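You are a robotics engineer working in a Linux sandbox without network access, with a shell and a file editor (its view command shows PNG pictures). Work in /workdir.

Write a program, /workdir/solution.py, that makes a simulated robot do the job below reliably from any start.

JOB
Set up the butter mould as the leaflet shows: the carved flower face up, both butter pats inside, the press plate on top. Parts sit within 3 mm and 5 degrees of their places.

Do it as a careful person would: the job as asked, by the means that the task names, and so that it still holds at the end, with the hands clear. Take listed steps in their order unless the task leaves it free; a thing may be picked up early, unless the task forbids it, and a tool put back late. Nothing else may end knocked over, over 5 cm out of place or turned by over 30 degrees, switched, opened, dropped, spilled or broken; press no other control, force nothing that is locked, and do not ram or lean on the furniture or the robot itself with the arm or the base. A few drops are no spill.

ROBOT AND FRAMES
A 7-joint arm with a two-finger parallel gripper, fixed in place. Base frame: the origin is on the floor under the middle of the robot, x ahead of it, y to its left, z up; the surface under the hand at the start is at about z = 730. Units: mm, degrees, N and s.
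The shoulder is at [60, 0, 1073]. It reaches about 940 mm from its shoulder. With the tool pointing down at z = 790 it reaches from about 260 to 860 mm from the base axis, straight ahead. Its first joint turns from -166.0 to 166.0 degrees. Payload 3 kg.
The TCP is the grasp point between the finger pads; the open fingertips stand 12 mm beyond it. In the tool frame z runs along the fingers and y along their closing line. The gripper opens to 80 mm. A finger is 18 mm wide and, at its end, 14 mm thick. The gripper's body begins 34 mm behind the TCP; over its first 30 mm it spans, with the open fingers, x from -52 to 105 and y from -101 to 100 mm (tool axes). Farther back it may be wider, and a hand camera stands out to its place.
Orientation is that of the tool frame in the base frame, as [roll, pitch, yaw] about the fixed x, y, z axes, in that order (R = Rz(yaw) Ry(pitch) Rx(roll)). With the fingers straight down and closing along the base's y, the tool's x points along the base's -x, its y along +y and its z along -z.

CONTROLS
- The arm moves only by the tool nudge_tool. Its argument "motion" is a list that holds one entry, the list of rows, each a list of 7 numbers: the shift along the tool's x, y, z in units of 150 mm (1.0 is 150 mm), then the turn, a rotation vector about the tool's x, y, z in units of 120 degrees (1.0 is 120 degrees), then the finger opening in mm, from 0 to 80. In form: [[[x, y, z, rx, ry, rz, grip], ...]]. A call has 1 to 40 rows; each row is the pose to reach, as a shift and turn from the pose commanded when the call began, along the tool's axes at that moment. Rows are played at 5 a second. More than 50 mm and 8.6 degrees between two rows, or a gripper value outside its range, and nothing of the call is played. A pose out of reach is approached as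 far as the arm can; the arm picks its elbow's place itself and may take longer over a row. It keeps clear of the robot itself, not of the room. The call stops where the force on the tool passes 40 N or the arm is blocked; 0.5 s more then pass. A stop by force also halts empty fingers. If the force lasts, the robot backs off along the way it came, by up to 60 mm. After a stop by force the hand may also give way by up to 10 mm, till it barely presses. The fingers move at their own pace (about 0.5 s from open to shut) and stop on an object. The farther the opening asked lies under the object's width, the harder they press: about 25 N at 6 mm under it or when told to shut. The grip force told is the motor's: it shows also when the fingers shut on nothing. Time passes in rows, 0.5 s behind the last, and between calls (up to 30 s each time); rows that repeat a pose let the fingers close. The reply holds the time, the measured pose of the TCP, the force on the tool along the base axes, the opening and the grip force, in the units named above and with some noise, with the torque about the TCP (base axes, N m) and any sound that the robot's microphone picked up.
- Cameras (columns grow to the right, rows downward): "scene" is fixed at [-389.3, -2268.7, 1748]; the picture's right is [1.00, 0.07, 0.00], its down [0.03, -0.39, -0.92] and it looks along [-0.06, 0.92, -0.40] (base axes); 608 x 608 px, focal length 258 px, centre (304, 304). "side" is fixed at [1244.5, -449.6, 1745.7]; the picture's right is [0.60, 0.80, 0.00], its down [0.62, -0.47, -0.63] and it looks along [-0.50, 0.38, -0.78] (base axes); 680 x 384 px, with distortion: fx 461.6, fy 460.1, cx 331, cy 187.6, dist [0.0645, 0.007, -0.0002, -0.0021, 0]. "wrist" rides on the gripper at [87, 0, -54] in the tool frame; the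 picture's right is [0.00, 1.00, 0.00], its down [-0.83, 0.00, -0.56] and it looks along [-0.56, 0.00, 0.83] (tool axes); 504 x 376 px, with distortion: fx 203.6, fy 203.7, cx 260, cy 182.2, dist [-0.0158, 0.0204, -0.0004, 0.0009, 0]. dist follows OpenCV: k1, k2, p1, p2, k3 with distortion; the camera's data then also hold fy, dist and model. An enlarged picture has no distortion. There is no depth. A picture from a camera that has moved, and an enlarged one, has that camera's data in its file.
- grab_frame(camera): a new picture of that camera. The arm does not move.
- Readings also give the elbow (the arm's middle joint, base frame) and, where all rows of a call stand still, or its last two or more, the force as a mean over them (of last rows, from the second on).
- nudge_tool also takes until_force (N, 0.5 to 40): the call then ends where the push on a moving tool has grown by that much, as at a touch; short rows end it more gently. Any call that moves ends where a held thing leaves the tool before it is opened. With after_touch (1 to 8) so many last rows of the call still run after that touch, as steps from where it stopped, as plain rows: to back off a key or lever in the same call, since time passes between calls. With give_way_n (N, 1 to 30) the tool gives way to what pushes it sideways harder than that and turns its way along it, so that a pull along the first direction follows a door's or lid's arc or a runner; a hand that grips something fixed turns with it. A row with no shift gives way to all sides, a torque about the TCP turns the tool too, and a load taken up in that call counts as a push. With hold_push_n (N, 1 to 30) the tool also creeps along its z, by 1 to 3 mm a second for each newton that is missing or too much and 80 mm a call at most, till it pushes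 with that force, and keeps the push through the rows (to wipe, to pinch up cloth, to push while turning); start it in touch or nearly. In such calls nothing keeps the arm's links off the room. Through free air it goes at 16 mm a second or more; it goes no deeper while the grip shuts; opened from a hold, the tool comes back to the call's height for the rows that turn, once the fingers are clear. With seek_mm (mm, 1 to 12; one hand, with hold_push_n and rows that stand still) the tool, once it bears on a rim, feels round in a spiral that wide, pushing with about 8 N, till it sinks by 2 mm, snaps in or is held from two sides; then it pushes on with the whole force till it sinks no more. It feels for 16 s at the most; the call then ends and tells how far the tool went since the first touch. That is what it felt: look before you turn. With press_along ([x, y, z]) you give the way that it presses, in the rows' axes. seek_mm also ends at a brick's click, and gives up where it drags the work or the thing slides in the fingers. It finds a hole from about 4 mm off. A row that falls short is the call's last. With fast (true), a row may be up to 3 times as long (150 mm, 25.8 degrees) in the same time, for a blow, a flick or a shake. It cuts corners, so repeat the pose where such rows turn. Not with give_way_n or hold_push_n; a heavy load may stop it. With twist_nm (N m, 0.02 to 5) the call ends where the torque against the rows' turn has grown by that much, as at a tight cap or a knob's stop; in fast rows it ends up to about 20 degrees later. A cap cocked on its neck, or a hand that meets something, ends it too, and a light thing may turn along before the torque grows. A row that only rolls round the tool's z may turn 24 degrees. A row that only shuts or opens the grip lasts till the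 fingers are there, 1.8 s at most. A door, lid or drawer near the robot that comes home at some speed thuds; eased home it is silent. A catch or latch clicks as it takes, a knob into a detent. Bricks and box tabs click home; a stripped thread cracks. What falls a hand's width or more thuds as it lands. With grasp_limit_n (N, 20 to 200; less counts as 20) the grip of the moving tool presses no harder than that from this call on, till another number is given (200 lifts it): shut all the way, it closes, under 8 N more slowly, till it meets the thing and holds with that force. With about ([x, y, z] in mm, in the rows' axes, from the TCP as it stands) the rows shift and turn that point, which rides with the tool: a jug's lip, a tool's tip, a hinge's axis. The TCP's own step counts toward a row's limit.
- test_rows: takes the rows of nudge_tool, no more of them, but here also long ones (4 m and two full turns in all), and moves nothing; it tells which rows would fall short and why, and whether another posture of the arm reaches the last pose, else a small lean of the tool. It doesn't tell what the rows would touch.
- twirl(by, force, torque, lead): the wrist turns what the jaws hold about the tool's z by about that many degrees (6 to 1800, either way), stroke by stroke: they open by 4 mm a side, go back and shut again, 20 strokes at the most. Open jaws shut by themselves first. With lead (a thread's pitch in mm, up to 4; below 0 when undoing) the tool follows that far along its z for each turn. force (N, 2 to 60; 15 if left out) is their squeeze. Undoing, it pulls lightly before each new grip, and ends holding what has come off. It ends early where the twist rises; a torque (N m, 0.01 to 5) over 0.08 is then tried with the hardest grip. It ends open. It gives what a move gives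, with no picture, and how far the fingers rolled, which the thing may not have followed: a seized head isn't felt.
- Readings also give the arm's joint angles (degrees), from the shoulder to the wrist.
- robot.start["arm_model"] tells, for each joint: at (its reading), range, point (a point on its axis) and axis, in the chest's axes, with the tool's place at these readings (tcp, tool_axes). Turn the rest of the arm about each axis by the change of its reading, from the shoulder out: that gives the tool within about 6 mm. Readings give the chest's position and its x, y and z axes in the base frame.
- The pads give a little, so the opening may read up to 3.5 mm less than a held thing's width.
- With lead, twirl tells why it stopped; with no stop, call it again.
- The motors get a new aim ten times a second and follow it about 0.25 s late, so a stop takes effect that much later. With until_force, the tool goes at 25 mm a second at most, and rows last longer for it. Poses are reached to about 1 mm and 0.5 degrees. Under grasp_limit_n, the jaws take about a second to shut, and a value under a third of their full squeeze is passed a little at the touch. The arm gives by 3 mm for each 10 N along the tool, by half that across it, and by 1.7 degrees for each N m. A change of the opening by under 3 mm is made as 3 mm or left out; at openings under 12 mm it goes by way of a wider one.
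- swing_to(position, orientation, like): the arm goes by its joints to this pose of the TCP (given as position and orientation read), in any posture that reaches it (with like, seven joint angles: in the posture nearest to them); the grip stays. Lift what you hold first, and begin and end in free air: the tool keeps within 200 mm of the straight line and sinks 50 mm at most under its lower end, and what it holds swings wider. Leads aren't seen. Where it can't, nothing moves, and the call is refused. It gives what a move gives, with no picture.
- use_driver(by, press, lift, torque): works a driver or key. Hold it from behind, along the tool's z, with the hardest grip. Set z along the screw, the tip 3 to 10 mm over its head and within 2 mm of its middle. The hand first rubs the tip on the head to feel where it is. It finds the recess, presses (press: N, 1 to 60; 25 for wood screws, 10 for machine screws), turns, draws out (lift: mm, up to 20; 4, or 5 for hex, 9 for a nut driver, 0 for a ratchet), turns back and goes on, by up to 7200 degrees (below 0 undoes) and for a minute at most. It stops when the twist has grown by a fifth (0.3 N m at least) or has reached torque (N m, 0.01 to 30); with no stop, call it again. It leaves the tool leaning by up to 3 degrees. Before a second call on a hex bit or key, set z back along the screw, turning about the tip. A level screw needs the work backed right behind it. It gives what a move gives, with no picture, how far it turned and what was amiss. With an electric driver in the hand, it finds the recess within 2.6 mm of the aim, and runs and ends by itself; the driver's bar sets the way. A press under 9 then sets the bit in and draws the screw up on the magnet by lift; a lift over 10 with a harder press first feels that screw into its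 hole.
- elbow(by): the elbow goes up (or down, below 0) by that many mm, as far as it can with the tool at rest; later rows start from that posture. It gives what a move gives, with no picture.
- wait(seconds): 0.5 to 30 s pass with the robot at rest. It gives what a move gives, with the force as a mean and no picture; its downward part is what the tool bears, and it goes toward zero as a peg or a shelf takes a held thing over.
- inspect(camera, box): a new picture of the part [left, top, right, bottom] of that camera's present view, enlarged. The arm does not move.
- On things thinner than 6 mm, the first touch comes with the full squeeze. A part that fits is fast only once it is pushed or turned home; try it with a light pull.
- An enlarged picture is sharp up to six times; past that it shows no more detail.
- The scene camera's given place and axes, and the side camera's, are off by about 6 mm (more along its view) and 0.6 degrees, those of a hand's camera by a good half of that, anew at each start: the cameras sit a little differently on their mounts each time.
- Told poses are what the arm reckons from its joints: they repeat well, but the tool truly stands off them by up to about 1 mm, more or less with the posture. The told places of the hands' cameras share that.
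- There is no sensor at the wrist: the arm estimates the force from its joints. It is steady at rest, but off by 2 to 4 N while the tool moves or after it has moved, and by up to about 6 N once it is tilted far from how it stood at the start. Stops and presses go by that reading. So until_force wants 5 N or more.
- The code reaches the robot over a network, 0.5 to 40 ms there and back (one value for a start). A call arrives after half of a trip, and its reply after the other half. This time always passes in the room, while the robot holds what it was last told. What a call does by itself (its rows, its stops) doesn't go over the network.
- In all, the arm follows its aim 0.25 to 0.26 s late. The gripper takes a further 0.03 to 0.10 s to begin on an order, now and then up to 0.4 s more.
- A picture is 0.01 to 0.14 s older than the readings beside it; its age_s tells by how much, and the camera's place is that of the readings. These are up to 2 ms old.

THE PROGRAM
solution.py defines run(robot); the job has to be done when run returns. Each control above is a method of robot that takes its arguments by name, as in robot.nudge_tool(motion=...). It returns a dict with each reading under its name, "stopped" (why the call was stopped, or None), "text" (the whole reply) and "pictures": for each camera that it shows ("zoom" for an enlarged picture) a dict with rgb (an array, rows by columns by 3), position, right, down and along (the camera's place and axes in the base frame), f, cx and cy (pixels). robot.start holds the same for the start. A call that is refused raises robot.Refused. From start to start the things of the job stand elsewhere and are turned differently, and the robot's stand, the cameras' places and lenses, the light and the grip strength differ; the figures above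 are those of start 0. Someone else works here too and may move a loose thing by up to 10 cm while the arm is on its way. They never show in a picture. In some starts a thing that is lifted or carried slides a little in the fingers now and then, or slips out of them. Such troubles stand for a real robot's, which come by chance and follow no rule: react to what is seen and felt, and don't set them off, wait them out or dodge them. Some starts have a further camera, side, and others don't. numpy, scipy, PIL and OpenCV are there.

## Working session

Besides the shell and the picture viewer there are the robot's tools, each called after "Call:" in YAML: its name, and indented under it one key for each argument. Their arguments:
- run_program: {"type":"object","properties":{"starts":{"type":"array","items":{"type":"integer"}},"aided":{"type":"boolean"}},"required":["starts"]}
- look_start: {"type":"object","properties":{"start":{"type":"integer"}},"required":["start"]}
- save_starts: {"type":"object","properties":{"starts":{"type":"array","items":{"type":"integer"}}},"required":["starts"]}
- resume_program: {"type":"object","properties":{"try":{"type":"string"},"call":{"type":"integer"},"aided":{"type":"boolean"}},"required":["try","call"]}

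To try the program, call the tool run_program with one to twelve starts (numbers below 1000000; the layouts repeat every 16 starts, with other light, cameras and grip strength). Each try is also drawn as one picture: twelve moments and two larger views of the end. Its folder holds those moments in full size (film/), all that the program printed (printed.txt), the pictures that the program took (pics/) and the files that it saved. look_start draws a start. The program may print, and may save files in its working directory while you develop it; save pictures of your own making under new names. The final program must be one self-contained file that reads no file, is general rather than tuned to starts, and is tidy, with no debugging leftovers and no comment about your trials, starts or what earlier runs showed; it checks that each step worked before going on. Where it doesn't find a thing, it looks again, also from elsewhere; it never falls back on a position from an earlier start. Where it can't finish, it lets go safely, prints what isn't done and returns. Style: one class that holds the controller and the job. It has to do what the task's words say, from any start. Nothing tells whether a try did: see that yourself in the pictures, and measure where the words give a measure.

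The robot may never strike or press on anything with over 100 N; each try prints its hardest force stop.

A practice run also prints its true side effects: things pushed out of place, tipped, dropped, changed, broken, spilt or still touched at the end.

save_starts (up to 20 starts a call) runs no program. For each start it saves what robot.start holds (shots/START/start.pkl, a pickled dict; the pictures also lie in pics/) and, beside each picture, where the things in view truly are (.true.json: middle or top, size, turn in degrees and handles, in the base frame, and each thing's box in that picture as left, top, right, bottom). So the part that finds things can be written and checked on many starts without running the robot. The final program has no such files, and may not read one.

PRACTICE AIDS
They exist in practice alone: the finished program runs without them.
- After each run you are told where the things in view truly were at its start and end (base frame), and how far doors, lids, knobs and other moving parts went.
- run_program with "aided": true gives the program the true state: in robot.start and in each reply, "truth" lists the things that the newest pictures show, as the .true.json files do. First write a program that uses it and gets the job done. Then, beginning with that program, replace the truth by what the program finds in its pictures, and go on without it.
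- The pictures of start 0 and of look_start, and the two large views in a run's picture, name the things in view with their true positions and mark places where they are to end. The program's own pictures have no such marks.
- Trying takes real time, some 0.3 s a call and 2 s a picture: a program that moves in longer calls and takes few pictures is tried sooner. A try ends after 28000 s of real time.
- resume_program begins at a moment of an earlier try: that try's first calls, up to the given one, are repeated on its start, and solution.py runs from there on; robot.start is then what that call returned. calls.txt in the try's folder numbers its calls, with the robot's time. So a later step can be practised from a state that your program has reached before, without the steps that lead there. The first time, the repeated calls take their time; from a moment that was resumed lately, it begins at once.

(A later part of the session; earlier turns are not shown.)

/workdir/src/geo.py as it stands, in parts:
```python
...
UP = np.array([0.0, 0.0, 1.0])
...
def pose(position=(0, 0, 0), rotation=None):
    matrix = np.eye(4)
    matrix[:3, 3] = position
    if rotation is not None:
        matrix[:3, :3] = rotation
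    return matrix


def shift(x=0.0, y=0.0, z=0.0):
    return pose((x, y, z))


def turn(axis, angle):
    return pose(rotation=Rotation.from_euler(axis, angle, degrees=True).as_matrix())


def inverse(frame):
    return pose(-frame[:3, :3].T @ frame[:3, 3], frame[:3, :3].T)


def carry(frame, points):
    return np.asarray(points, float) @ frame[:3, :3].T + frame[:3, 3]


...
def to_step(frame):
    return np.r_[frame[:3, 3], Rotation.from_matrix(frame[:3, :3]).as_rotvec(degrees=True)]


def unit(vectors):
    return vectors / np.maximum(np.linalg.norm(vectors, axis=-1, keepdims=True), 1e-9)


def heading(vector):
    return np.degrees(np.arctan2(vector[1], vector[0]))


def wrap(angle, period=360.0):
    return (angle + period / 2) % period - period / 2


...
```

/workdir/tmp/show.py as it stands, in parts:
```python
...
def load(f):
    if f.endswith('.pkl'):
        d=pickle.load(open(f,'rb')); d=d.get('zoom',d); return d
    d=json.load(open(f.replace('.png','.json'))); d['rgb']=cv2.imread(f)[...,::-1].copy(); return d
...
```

View /workdir/tmp/a.png

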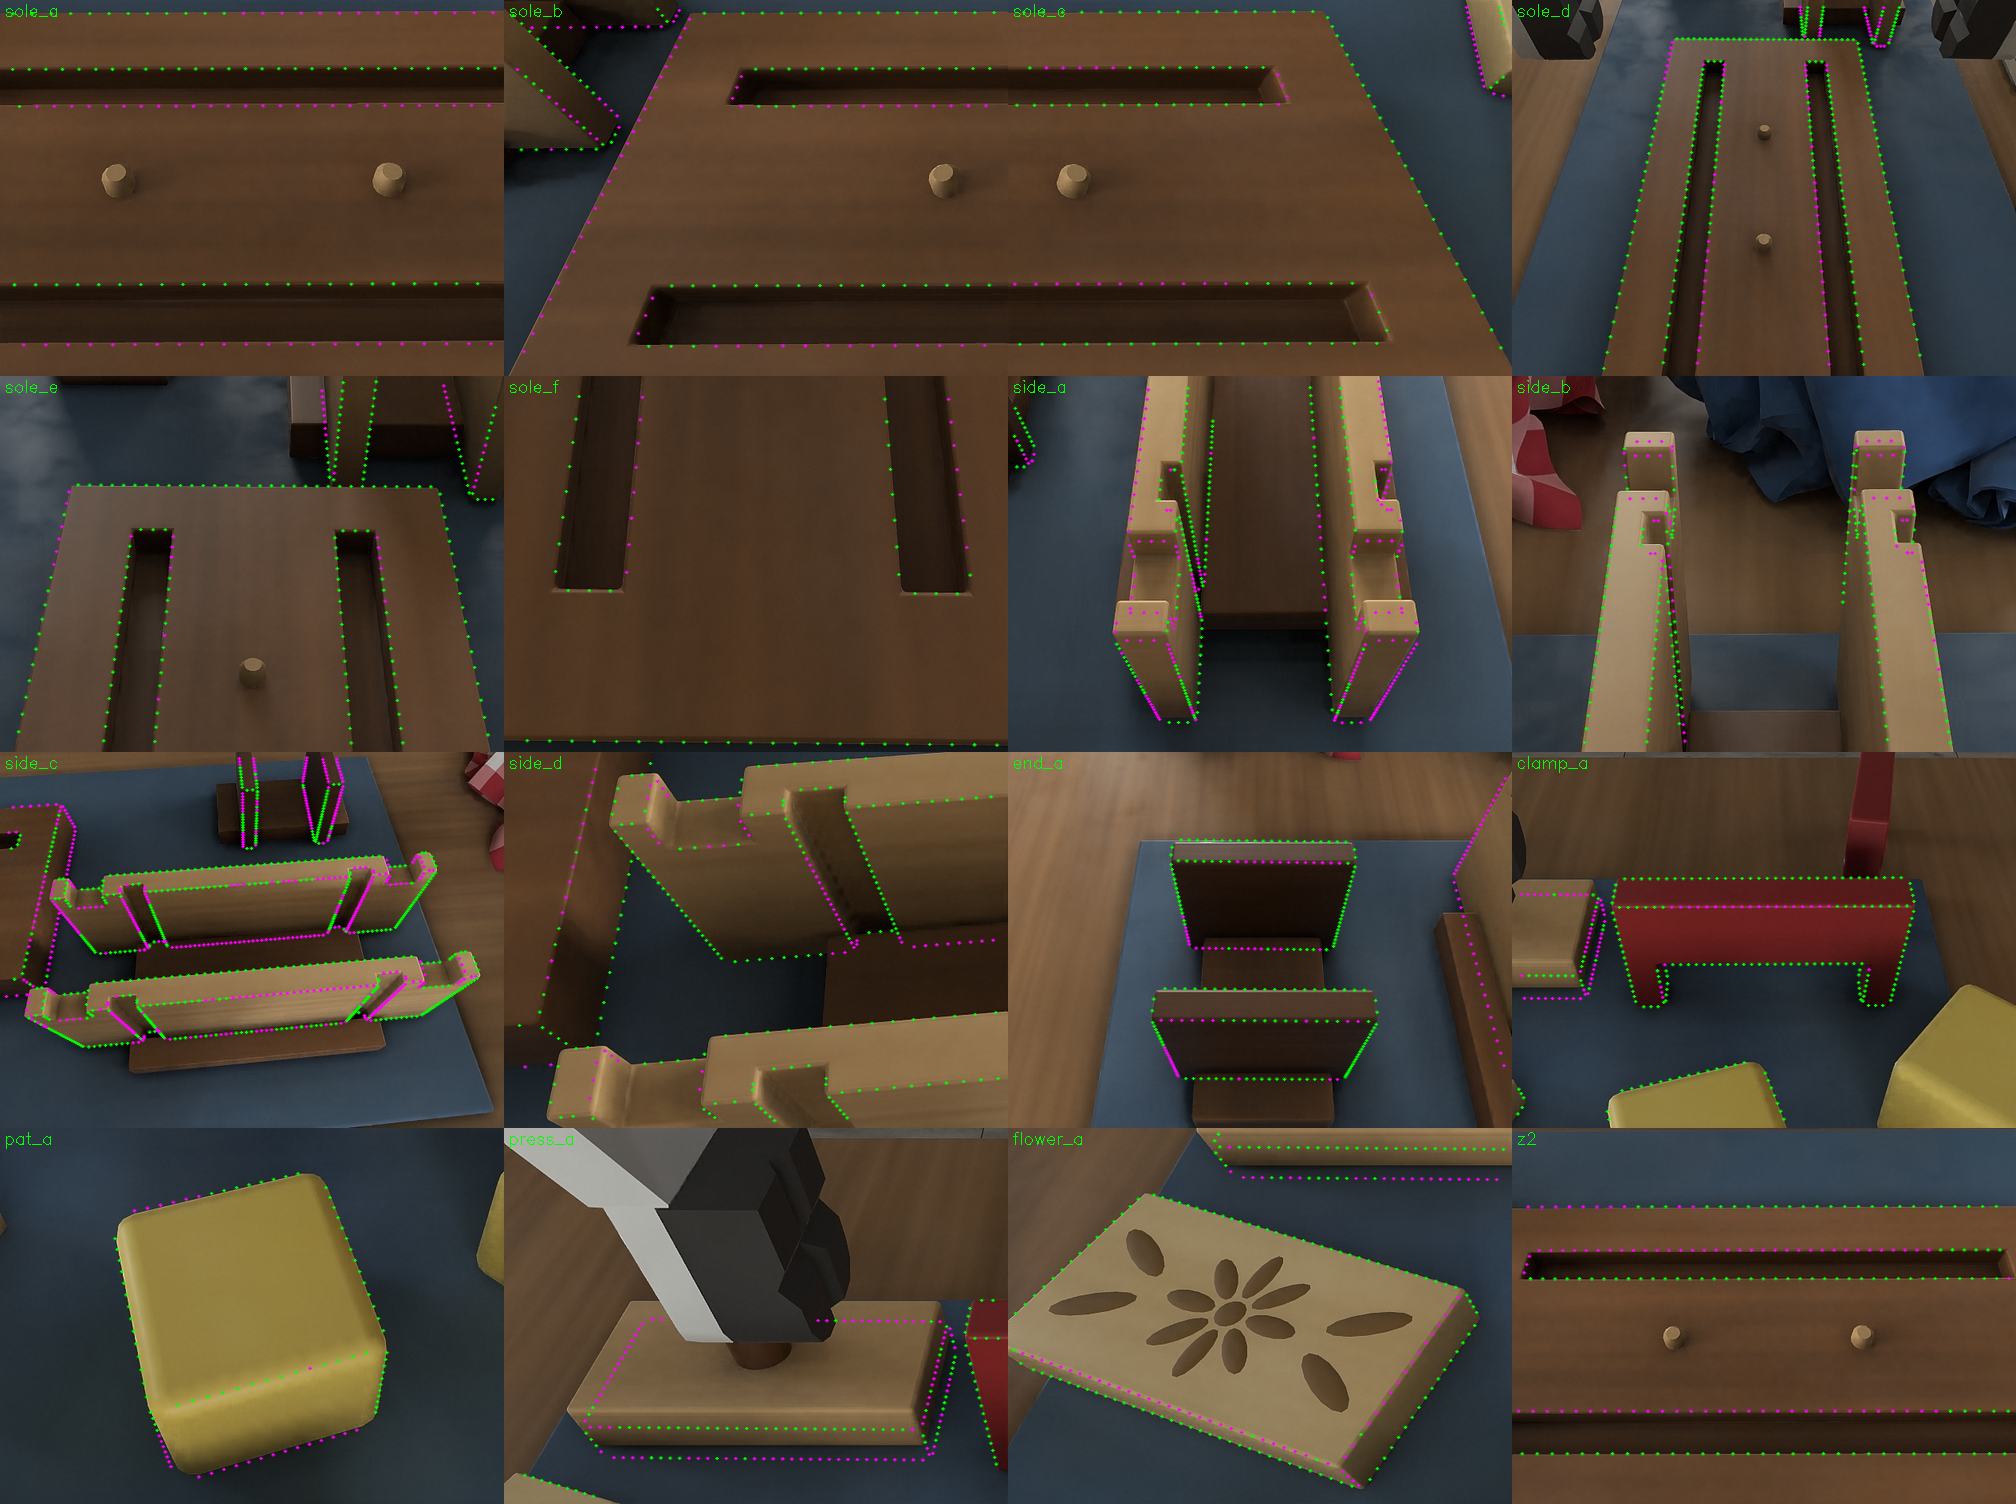

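```bash
cd /workdir; df -h . | tail -1; free -g | head -2; cat > src/survey_dev.py <<'E'

DOWN = np.diag([-1.0, 1.0, -1.0])
import pickle

def mat_search(c, level=740.0, cell=5.0):
    cam = pose(c["position"], np.array([c["right"], c["down"], c["along"]]).T)
    g = np.arange(-1200, 1200, cell)
    P = np.stack([*np.meshgrid(g, g), np.full((len(g), len(g)), level)], -1)
    q = carry(inverse(cam), P)
    uv = (q[..., :2] / np.maximum(q[..., 2:], 1) * c["f"] + [c["cx"], c["cy"]] - .5).astype(np.float32)
    rgb = cv2.GaussianBlur(c["rgb"].astype(np.float32), (0, 0), 1) + 4
    blue = np.clip((np.log(rgb[..., 2] / rgb[..., 0]) - 0.2) / 0.1, -1, 1)
    plan = cv2.remap(blue, uv[..., 0], uv[..., 1], cv2.INTER_LINEAR)
    x, y = np.meshgrid(np.arange(-420, 421, cell), np.arange(-420, 421, cell))
    best = None
    for yaw in range(0, 180, 3):
        a = np.radians(yaw)
        u, v = np.abs(x * np.cos(a) + y * np.sin(a)), np.abs(y * np.cos(a) - x * np.sin(a))
        k = np.where((u < 380) & (v < 140), 1.0, np.where((u < 405) & (v < 175), -0.6, 0))
        k[(u < 125) & (v < 65)] = -0.5
        s = cv2.filter2D(plan, -1, k.astype(np.float32), borderType=cv2.BORDER_CONSTANT)
        i, j = np.unravel_index(s.argmax(), s.shape)
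        if best is None or s[i, j] > best[0]:
            best = s[i, j], g[j], g[i], yaw
    s, x, y, yaw = best
    if wrap(yaw + 90 - heading([x, y])) ** 2 > 90 ** 2:
        yaw -= 180
    return s * cell ** 2 / (760 * 280), shift(x, y, level) @ turn("z", yaw)


class Dev:
    def __init__(self, robot):
        self.robot = robot
        self.read(robot.start)
        self.aim = self.tool.copy()
        self.opening = 80.0
        c = robot.start["pictures"]["wrist"]
        self.lens = c
        self.mount = inverse(self.tool) @ pose(c["position"], np.array([c["right"], c["down"], c["along"]]).T)
        self.log = []
        self.shoulder = np.array([60, 0, 1073.0])

    def read(self, reply):
        self.tool = pose(reply["position"], Rotation.from_euler("xyz", reply["orientation"], degrees=True).as_matrix())
        self.gap = reply["finger_gap"]
        self.joints = reply["joint angles"]

    def split(self, T):
        axis = np.cross(-UP, T[:3, 2])
        tilt = unit(axis) * np.degrees(np.arctan2(np.linalg.norm(axis), -T[2, 2]))
        flat = Rotation.from_rotvec(-tilt, degrees=True).as_matrix() @ T[:3, :3]
        az = heading(T[:3, 3] - 207 * T[:3, 2] - self.shoulder)
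        j7 = wrap(az - heading(-flat[:, 0]) + 45) - 45
        return np.r_[T[:3, 3], tilt, az - j7], j7

    def join(self, s):
        return pose(s[:3], Rotation.from_rotvec(s[3:6], degrees=True).as_matrix() @ turn("z", s[6])[:3, :3] @ DOWN)

    def go(self, T, stride=40):
        a, b = self.split(self.aim)[0], self.split(T)[0]
        n = int(max(1, np.ceil(np.linalg.norm((b - a)[:3]) / stride), np.ceil((np.linalg.norm((b - a)[3:6]) + abs(b[6] - a[6])) / 8)))
        path = [self.join(a + (b - a) * (i + 1) / n) for i in range(n)]
        for i in range(0, n, 20):
            rows = [[*map(float, to_step(inverse(self.aim) @ p) / ([150] * 3 + [120] * 3)), self.opening] for p in path[i:i + 20]]
            o = self.robot.nudge_tool(motion=[rows + rows[-1:]])
            self.read(o)
            self.aim = path[i:i + 20][-1]
            e = to_step(inverse(self.aim) @ self.tool)
            print("go", np.round(self.aim[:3, 3]), "j7 est", round(self.split(self.aim)[1]), self.joints, np.round(e, 1), o["stopped"])
            if np.abs(e).max() > 3:
                print(o["text"])
                self.aim = self.tool.copy()

    def look(self, name, P=None, zoom=1.0):
        u, v = 252, 188
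        if P is not None:
            q = carry(inverse(self.tool @ self.mount), P)
            u, v = q[:2] / q[2] * self.lens["f"] + [self.lens["cx"], self.lens["cy"]]
        w, h = 252 / zoom, 188 / zoom
        u, v = np.clip(u, w, 504 - w), np.clip(v, h, 376 - h)
        c = dict(self.robot.inspect(camera="wrist", box=[int(u - w), int(v - h), int(u + w), int(v + h)])["pictures"]["zoom"])
        d = dict(c); d["rgb"] = cv2.imencode(".png", c["rgb"])[1]
        self.log.append(dict(d, name=name, tool=self.tool, gap=self.gap, joints=self.joints))
        return c

    def view_pose(self, P, yaw, dist, slant, pitch=0):
        R = turn("z", yaw) @ pose(rotation=DOWN) @ turn("y", pitch)
        d = turn("z", yaw)[:3, :3] @ [np.sin(np.radians(slant)), 0, -np.cos(np.radians(slant))]
        return pose(P - d * dist - R[:3, :3] @ self.mount[:3, 3], R[:3, :3])


def run(robot):
    d = Dev(robot)
    s, M = mat_search(robot.start["pictures"]["wrist"]); print("mat", s, M[:3, 3], heading(M[:3, 0]))
    yaw = heading(M[:3, 1])
    d.go(d.view_pose(M[:3, 3], yaw, 400, 25))
    s, M = mat_search(d.look("over")); print("mat", s, M[:3, 3], heading(M[:3, 0]))
    yaw = heading(M[:3, 1])
    S = carry(M, [0, -10, 30])
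    for g in (0, 40, 80):
        d.opening = g; d.go(d.aim); robot.wait(seconds=1); d.go(d.aim)
        d.look(f"finger{g}", d.tool[:3, 3], 1.7)
    for i, (a, slant, pitch) in enumerate([(0, 25, 0), (0, 45, -20), (0, 0, 25), (-80, 30, 0), (-80, 50, -25), (90, 30, 0), (90, 50, -25), (90, 0, 25), (180, 15, 0), (45, 30, 0)]):
        d.go(d.view_pose(S, yaw + a, 260, slant, pitch))
        d.look(f"cal{i}", S, 2.0)
    R = carry(M, [-270, 0, 50])
    for i, a in enumerate([120, 45]):
        d.go(d.view_pose(R, yaw + a, 280, 25)); d.look(f"rack{i}", R, 1.7)
    L = carry(M, [260, -30, 20])
    for i, a in enumerate([45, -20, -90]):
        d.go(d.view_pose(L, yaw + a, 370, 18)); d.look(f"loose{i}", L, 1.3)
    pickle.dump(d.log, open("views.pkl", "wb"))
E
cat src/geo.py src/survey_dev.py > solution.py; python3 -c "
exec(open('solution.py').read())
for i in range(16):
    s,M=mat_search(pickle.load(open(f'shots/{i}/start.pkl','rb'))['pictures']['wrist']); print(i,round(s,2),M[:2,3],round(heading(M[:3,0])))
"
```

```text
/dev/vda        252G  1.5G   80G   2% /
               total        used        free      shared  buff/cache   available
Mem:               3           0           3           0           0           3
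0 0.13 [755.  40.] -87
1 0.15 [440. 555.] -45
2 0.2 [650.  35.] -90
3 0.08 [ 210. -250.] 144
4 0.07 [ 520. 1090.] 33
5 0.24 [660. -10.] -90
6 0.08 [ 390. -290.] 144
7 0.33 [655. 150.] -90
8 0.26 [435. 570.] -45
9 0.16 [650.  35.] -90
10 0.32 [655.  90.] -90
11 0.08 [ 600. -485.] 144
12 0.33 [655.  85.] -90
13 0.08 [ 595. -840.] 144
14 0.24 [395. 605.] -45
15 0.08 [645. 135.] -90
```

```bash
cd /workdir; cat > tmp/truth.py <<'E'
import json,numpy as np
def things(i):
    T={}
    for cam in ['side','wrist','scene']:
        for t in json.load(open(f'/workdir/shots/{i%16}/pics/000_{cam}.true.json'))['things']:
            T[(t['name'],tuple(t['centre']))]=t
    return list(T.values())
def sole(i):
    b=[t for t in things(i) if 'side' in t['name']]; c=np.mean([t['centre'] for t in b],0); a=np.radians(b[0]['yaw'])
    X=np.array([np.cos(a),np.sin(a),0]);Y=np.array([-np.sin(a),np.cos(a),0]); p=c+255*X-65*Y; p[2]=740
    q=np.round((np.array([p@X,p@Y]))/1)
    return p,b[0]['yaw']
E
python3 -c "
import sys;sys.path[:0]=['tmp']
exec(open('solution.py').read())
from truth import *
np.set_printoptions(precision=2,suppress=True,linewidth=200)
for i in range(16):
    c=pickle.load(open(f'shots/{i}/start.pkl','rb'))['pictures']['wrist']; p,a=sole(i); M=pose(p)@turn('z',a)
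    cam=pose(c['position'],np.array([c['right'],c['down'],c['along']]).T)
    L=np.log(c['rgb']+4.)
    def col(x0,x1,y0,y1,z):
        P=np.array([[x,y,z] for x in np.linspace(x0,x1,20) for y in np.linspace(y0,y1,8)]); q=carry(inverse(cam)@M,P); uv=(q[:,:2]/q[:,2:]*c['f']+[c['cx'],c['cy']]).astype(int)
        ok=(uv>=0).all(1)&(uv<[504,376]).all(1); l=np.median(L[uv[ok,1],uv[ok,0]],0); return np.array([l[2]-l[0],l[1]-l[0],l.mean()])
    d=L[...,2]-L[...,0]
    print(i,p,'mat',col(-200,100,-120,-80,0),'table',col(-200,100,-300,-200,-10),'sole',col(-100,100,-20,20,30),np.percentile(d,[10,50,80,90,97]))
"
```

```text
0 [750.  40. 740.] mat [0.41 0.21 4.41] table [-0.46 -0.23  4.62] sole [-0.54 -0.28  4.31] [-0.57 -0.1  -0.01  0.04  0.37]
1 [431.35 558.73 740.  ] mat [0.39 0.22 4.3 ] table [-0.69 -0.29  4.39] sole [-0.76 -0.34  4.2 ] [-0.73 -0.3  -0.07 -0.03  0.37]
2 [650.  40. 740.] mat [0.41 0.23 4.27] table [-0.59 -0.25  4.4 ] sole [-0.7  -0.33  4.17] [-0.7  -0.53 -0.07  0.24  0.38]
3 [466.85 523.23 740.  ] mat [0.28 0.19 4.41] table [-0.81 -0.32  4.49] sole [-0.88 -0.38  4.29] [-0.83 -0.45 -0.19 -0.15  0.23]
4 [750. 140. 740.] mat [0.35 0.18 4.09] table [-0.72 -0.31  4.23] sole [-0.76 -0.35  3.97] [-0.75 -0.34 -0.15 -0.09  0.3 ]
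5 [650. -10. 740.] mat [0.47 0.25 4.28] table [-0.57 -0.25  4.37] sole [-0.64 -0.3   4.13] [-0.65 -0.48 -0.04  0.06  0.45]
6 [650. 190. 740.] mat [0.34 0.2  4.07] table [-0.74 -0.31  4.19] sole [-0.77 -0.36  4.01] [-0.76 -0.24 -0.12 -0.07  0.25]
7 [650. 140. 740.] mat [0.43 0.2  4.47] table [-0.59 -0.29  4.59] sole [-0.68 -0.37  4.36] [-0.68 -0.5  -0.06  0.33  0.43]
8 [430.85 558.73 740.  ] mat [0.43 0.24 4.11] table [-0.58 -0.24  4.26] sole [-0.64 -0.32  4.06] [-0.66 -0.14 -0.01  0.1   0.44]
9 [650.  40. 740.] mat [0.32 0.17 4.44] table [-0.63 -0.3   4.62] sole [-0.74 -0.37  4.39] [-0.71 -0.56 -0.1   0.05  0.32]
10 [650.  90. 740.] mat [0.59 0.35 4.3 ] table [-0.46 -0.16  4.43] sole [-0.53 -0.21  4.2 ] [-0.51 -0.36  0.09  0.23  0.58]
11 [466.35 523.23 740.  ] mat [0.25 0.13 4.15] table [-0.76 -0.33  4.33] sole [-0.81 -0.38  4.15] [-0.83 -0.31 -0.19 -0.11  0.25]
12 [650.  90. 740.] mat [0.43 0.23 4.38] table [-0.52 -0.23  4.53] sole [-0.62 -0.3   4.3 ] [-0.62 -0.42  0.    0.23  0.44]
13 [650.  90. 740.] mat [0.26 0.09 4.28] table [-0.64 -0.34  4.43] sole [-0.77 -0.42  4.18] [-0.76 -0.4  -0.16 -0.06  0.27]
14 [395.85 593.73 740.  ] mat [0.31 0.17 4.27] table [-0.72 -0.33  4.4 ] sole [-0.78 -0.38  4.2 ] [-0.78 -0.41 -0.1   0.21  0.34]
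15 [650. 140. 740.] mat [0.39 0.2  4.19] table [-0.66 -0.29  4.32] sole [-0.6  -0.28  4.13] [-0.7  -0.23 -0.1  -0.05  0.33]
```

```bash
cd /workdir; python3 - <<'E'
s=open('src/survey_dev.py').read()
s=s.replace('''    blue = np.clip((np.log(rgb[..., 2] / rgb[..., 0]) - 0.2) / 0.1, -1, 1)
    plan = cv2.remap(blue, uv[..., 0], uv[..., 1], cv2.INTER_LINEAR)
''','''    tint = np.log(rgb[..., 2] / rgb[..., 0])
    blue = np.clip((tint - np.percentile(tint, 98.5) + 0.3) / 0.15, 0, 1).astype(np.float32)
    plan = cv2.remap(blue, uv[..., 0], uv[..., 1], cv2.INTER_LINEAR)
    seen = cv2.remap(np.ones_like(blue), uv[..., 0], uv[..., 1], cv2.INTER_LINEAR)
''').replace('''        s = cv2.filter2D(plan, -1, k.astype(np.float32), borderType=cv2.BORDER_CONSTANT)
''','''        s = cv2.filter2D(plan, -1, k.astype(np.float32), borderType=cv2.BORDER_CONSTANT)
        s -= 0.3 * cv2.filter2D(seen - plan, -1, np.maximum(k, 0).astype(np.float32), borderType=cv2.BORDER_CONSTANT)
''')
open('src/survey_dev.py','w').write(s)
E
cat src/geo.py src/survey_dev.py > solution.py; time python3 -c "
import sys;sys.path[:0]=['tmp']
from truth import *
exec(open('solution.py').read())
for i in range(16):
    s,M=mat_search(pickle.load(open(f'shots/{i}/start.pkl','rb'))['pictures']['wrist']); print(i,round(s,2),np.round(carry(M,[0,-10,0])-sole(i)[0]),round(heading(M[:3,0]))-sole(i)[1])
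"
```

```text
0 0.21 [-5.  0.  0.] 0.0
1 0.22 [  2. -11.   0.] 0.0
2 0.27 [-10.  -5.   0.] 0.0
3 0.22 [ 1. -5.  0.] 0.0
4 0.19 [-5. -5.  0.] 0.0
5 0.26 [0. 0. 0.] 0.0
6 0.16 [-5.  5.  0.] 0.0
7 0.33 [-5. 10.  0.] 0.0
8 0.22 [-3.  4.  0.] 0.0
9 0.29 [-10.  -5.   0.] 0.0
10 0.19 [ -5. -10.   0.] 0.0
11 0.2 [-8. -5.  0.] 0.0
12 0.34 [-5. -5.  0.] 0.0
13 0.31 [ 0. -5.  0.] 0.0
14 0.24 [-3. -1.  0.] 0.0
15 0.2 [-15.  -5.   0.] 0.0
real	0m12.219s
user	0m12.302s
sys	0m0.132s
```

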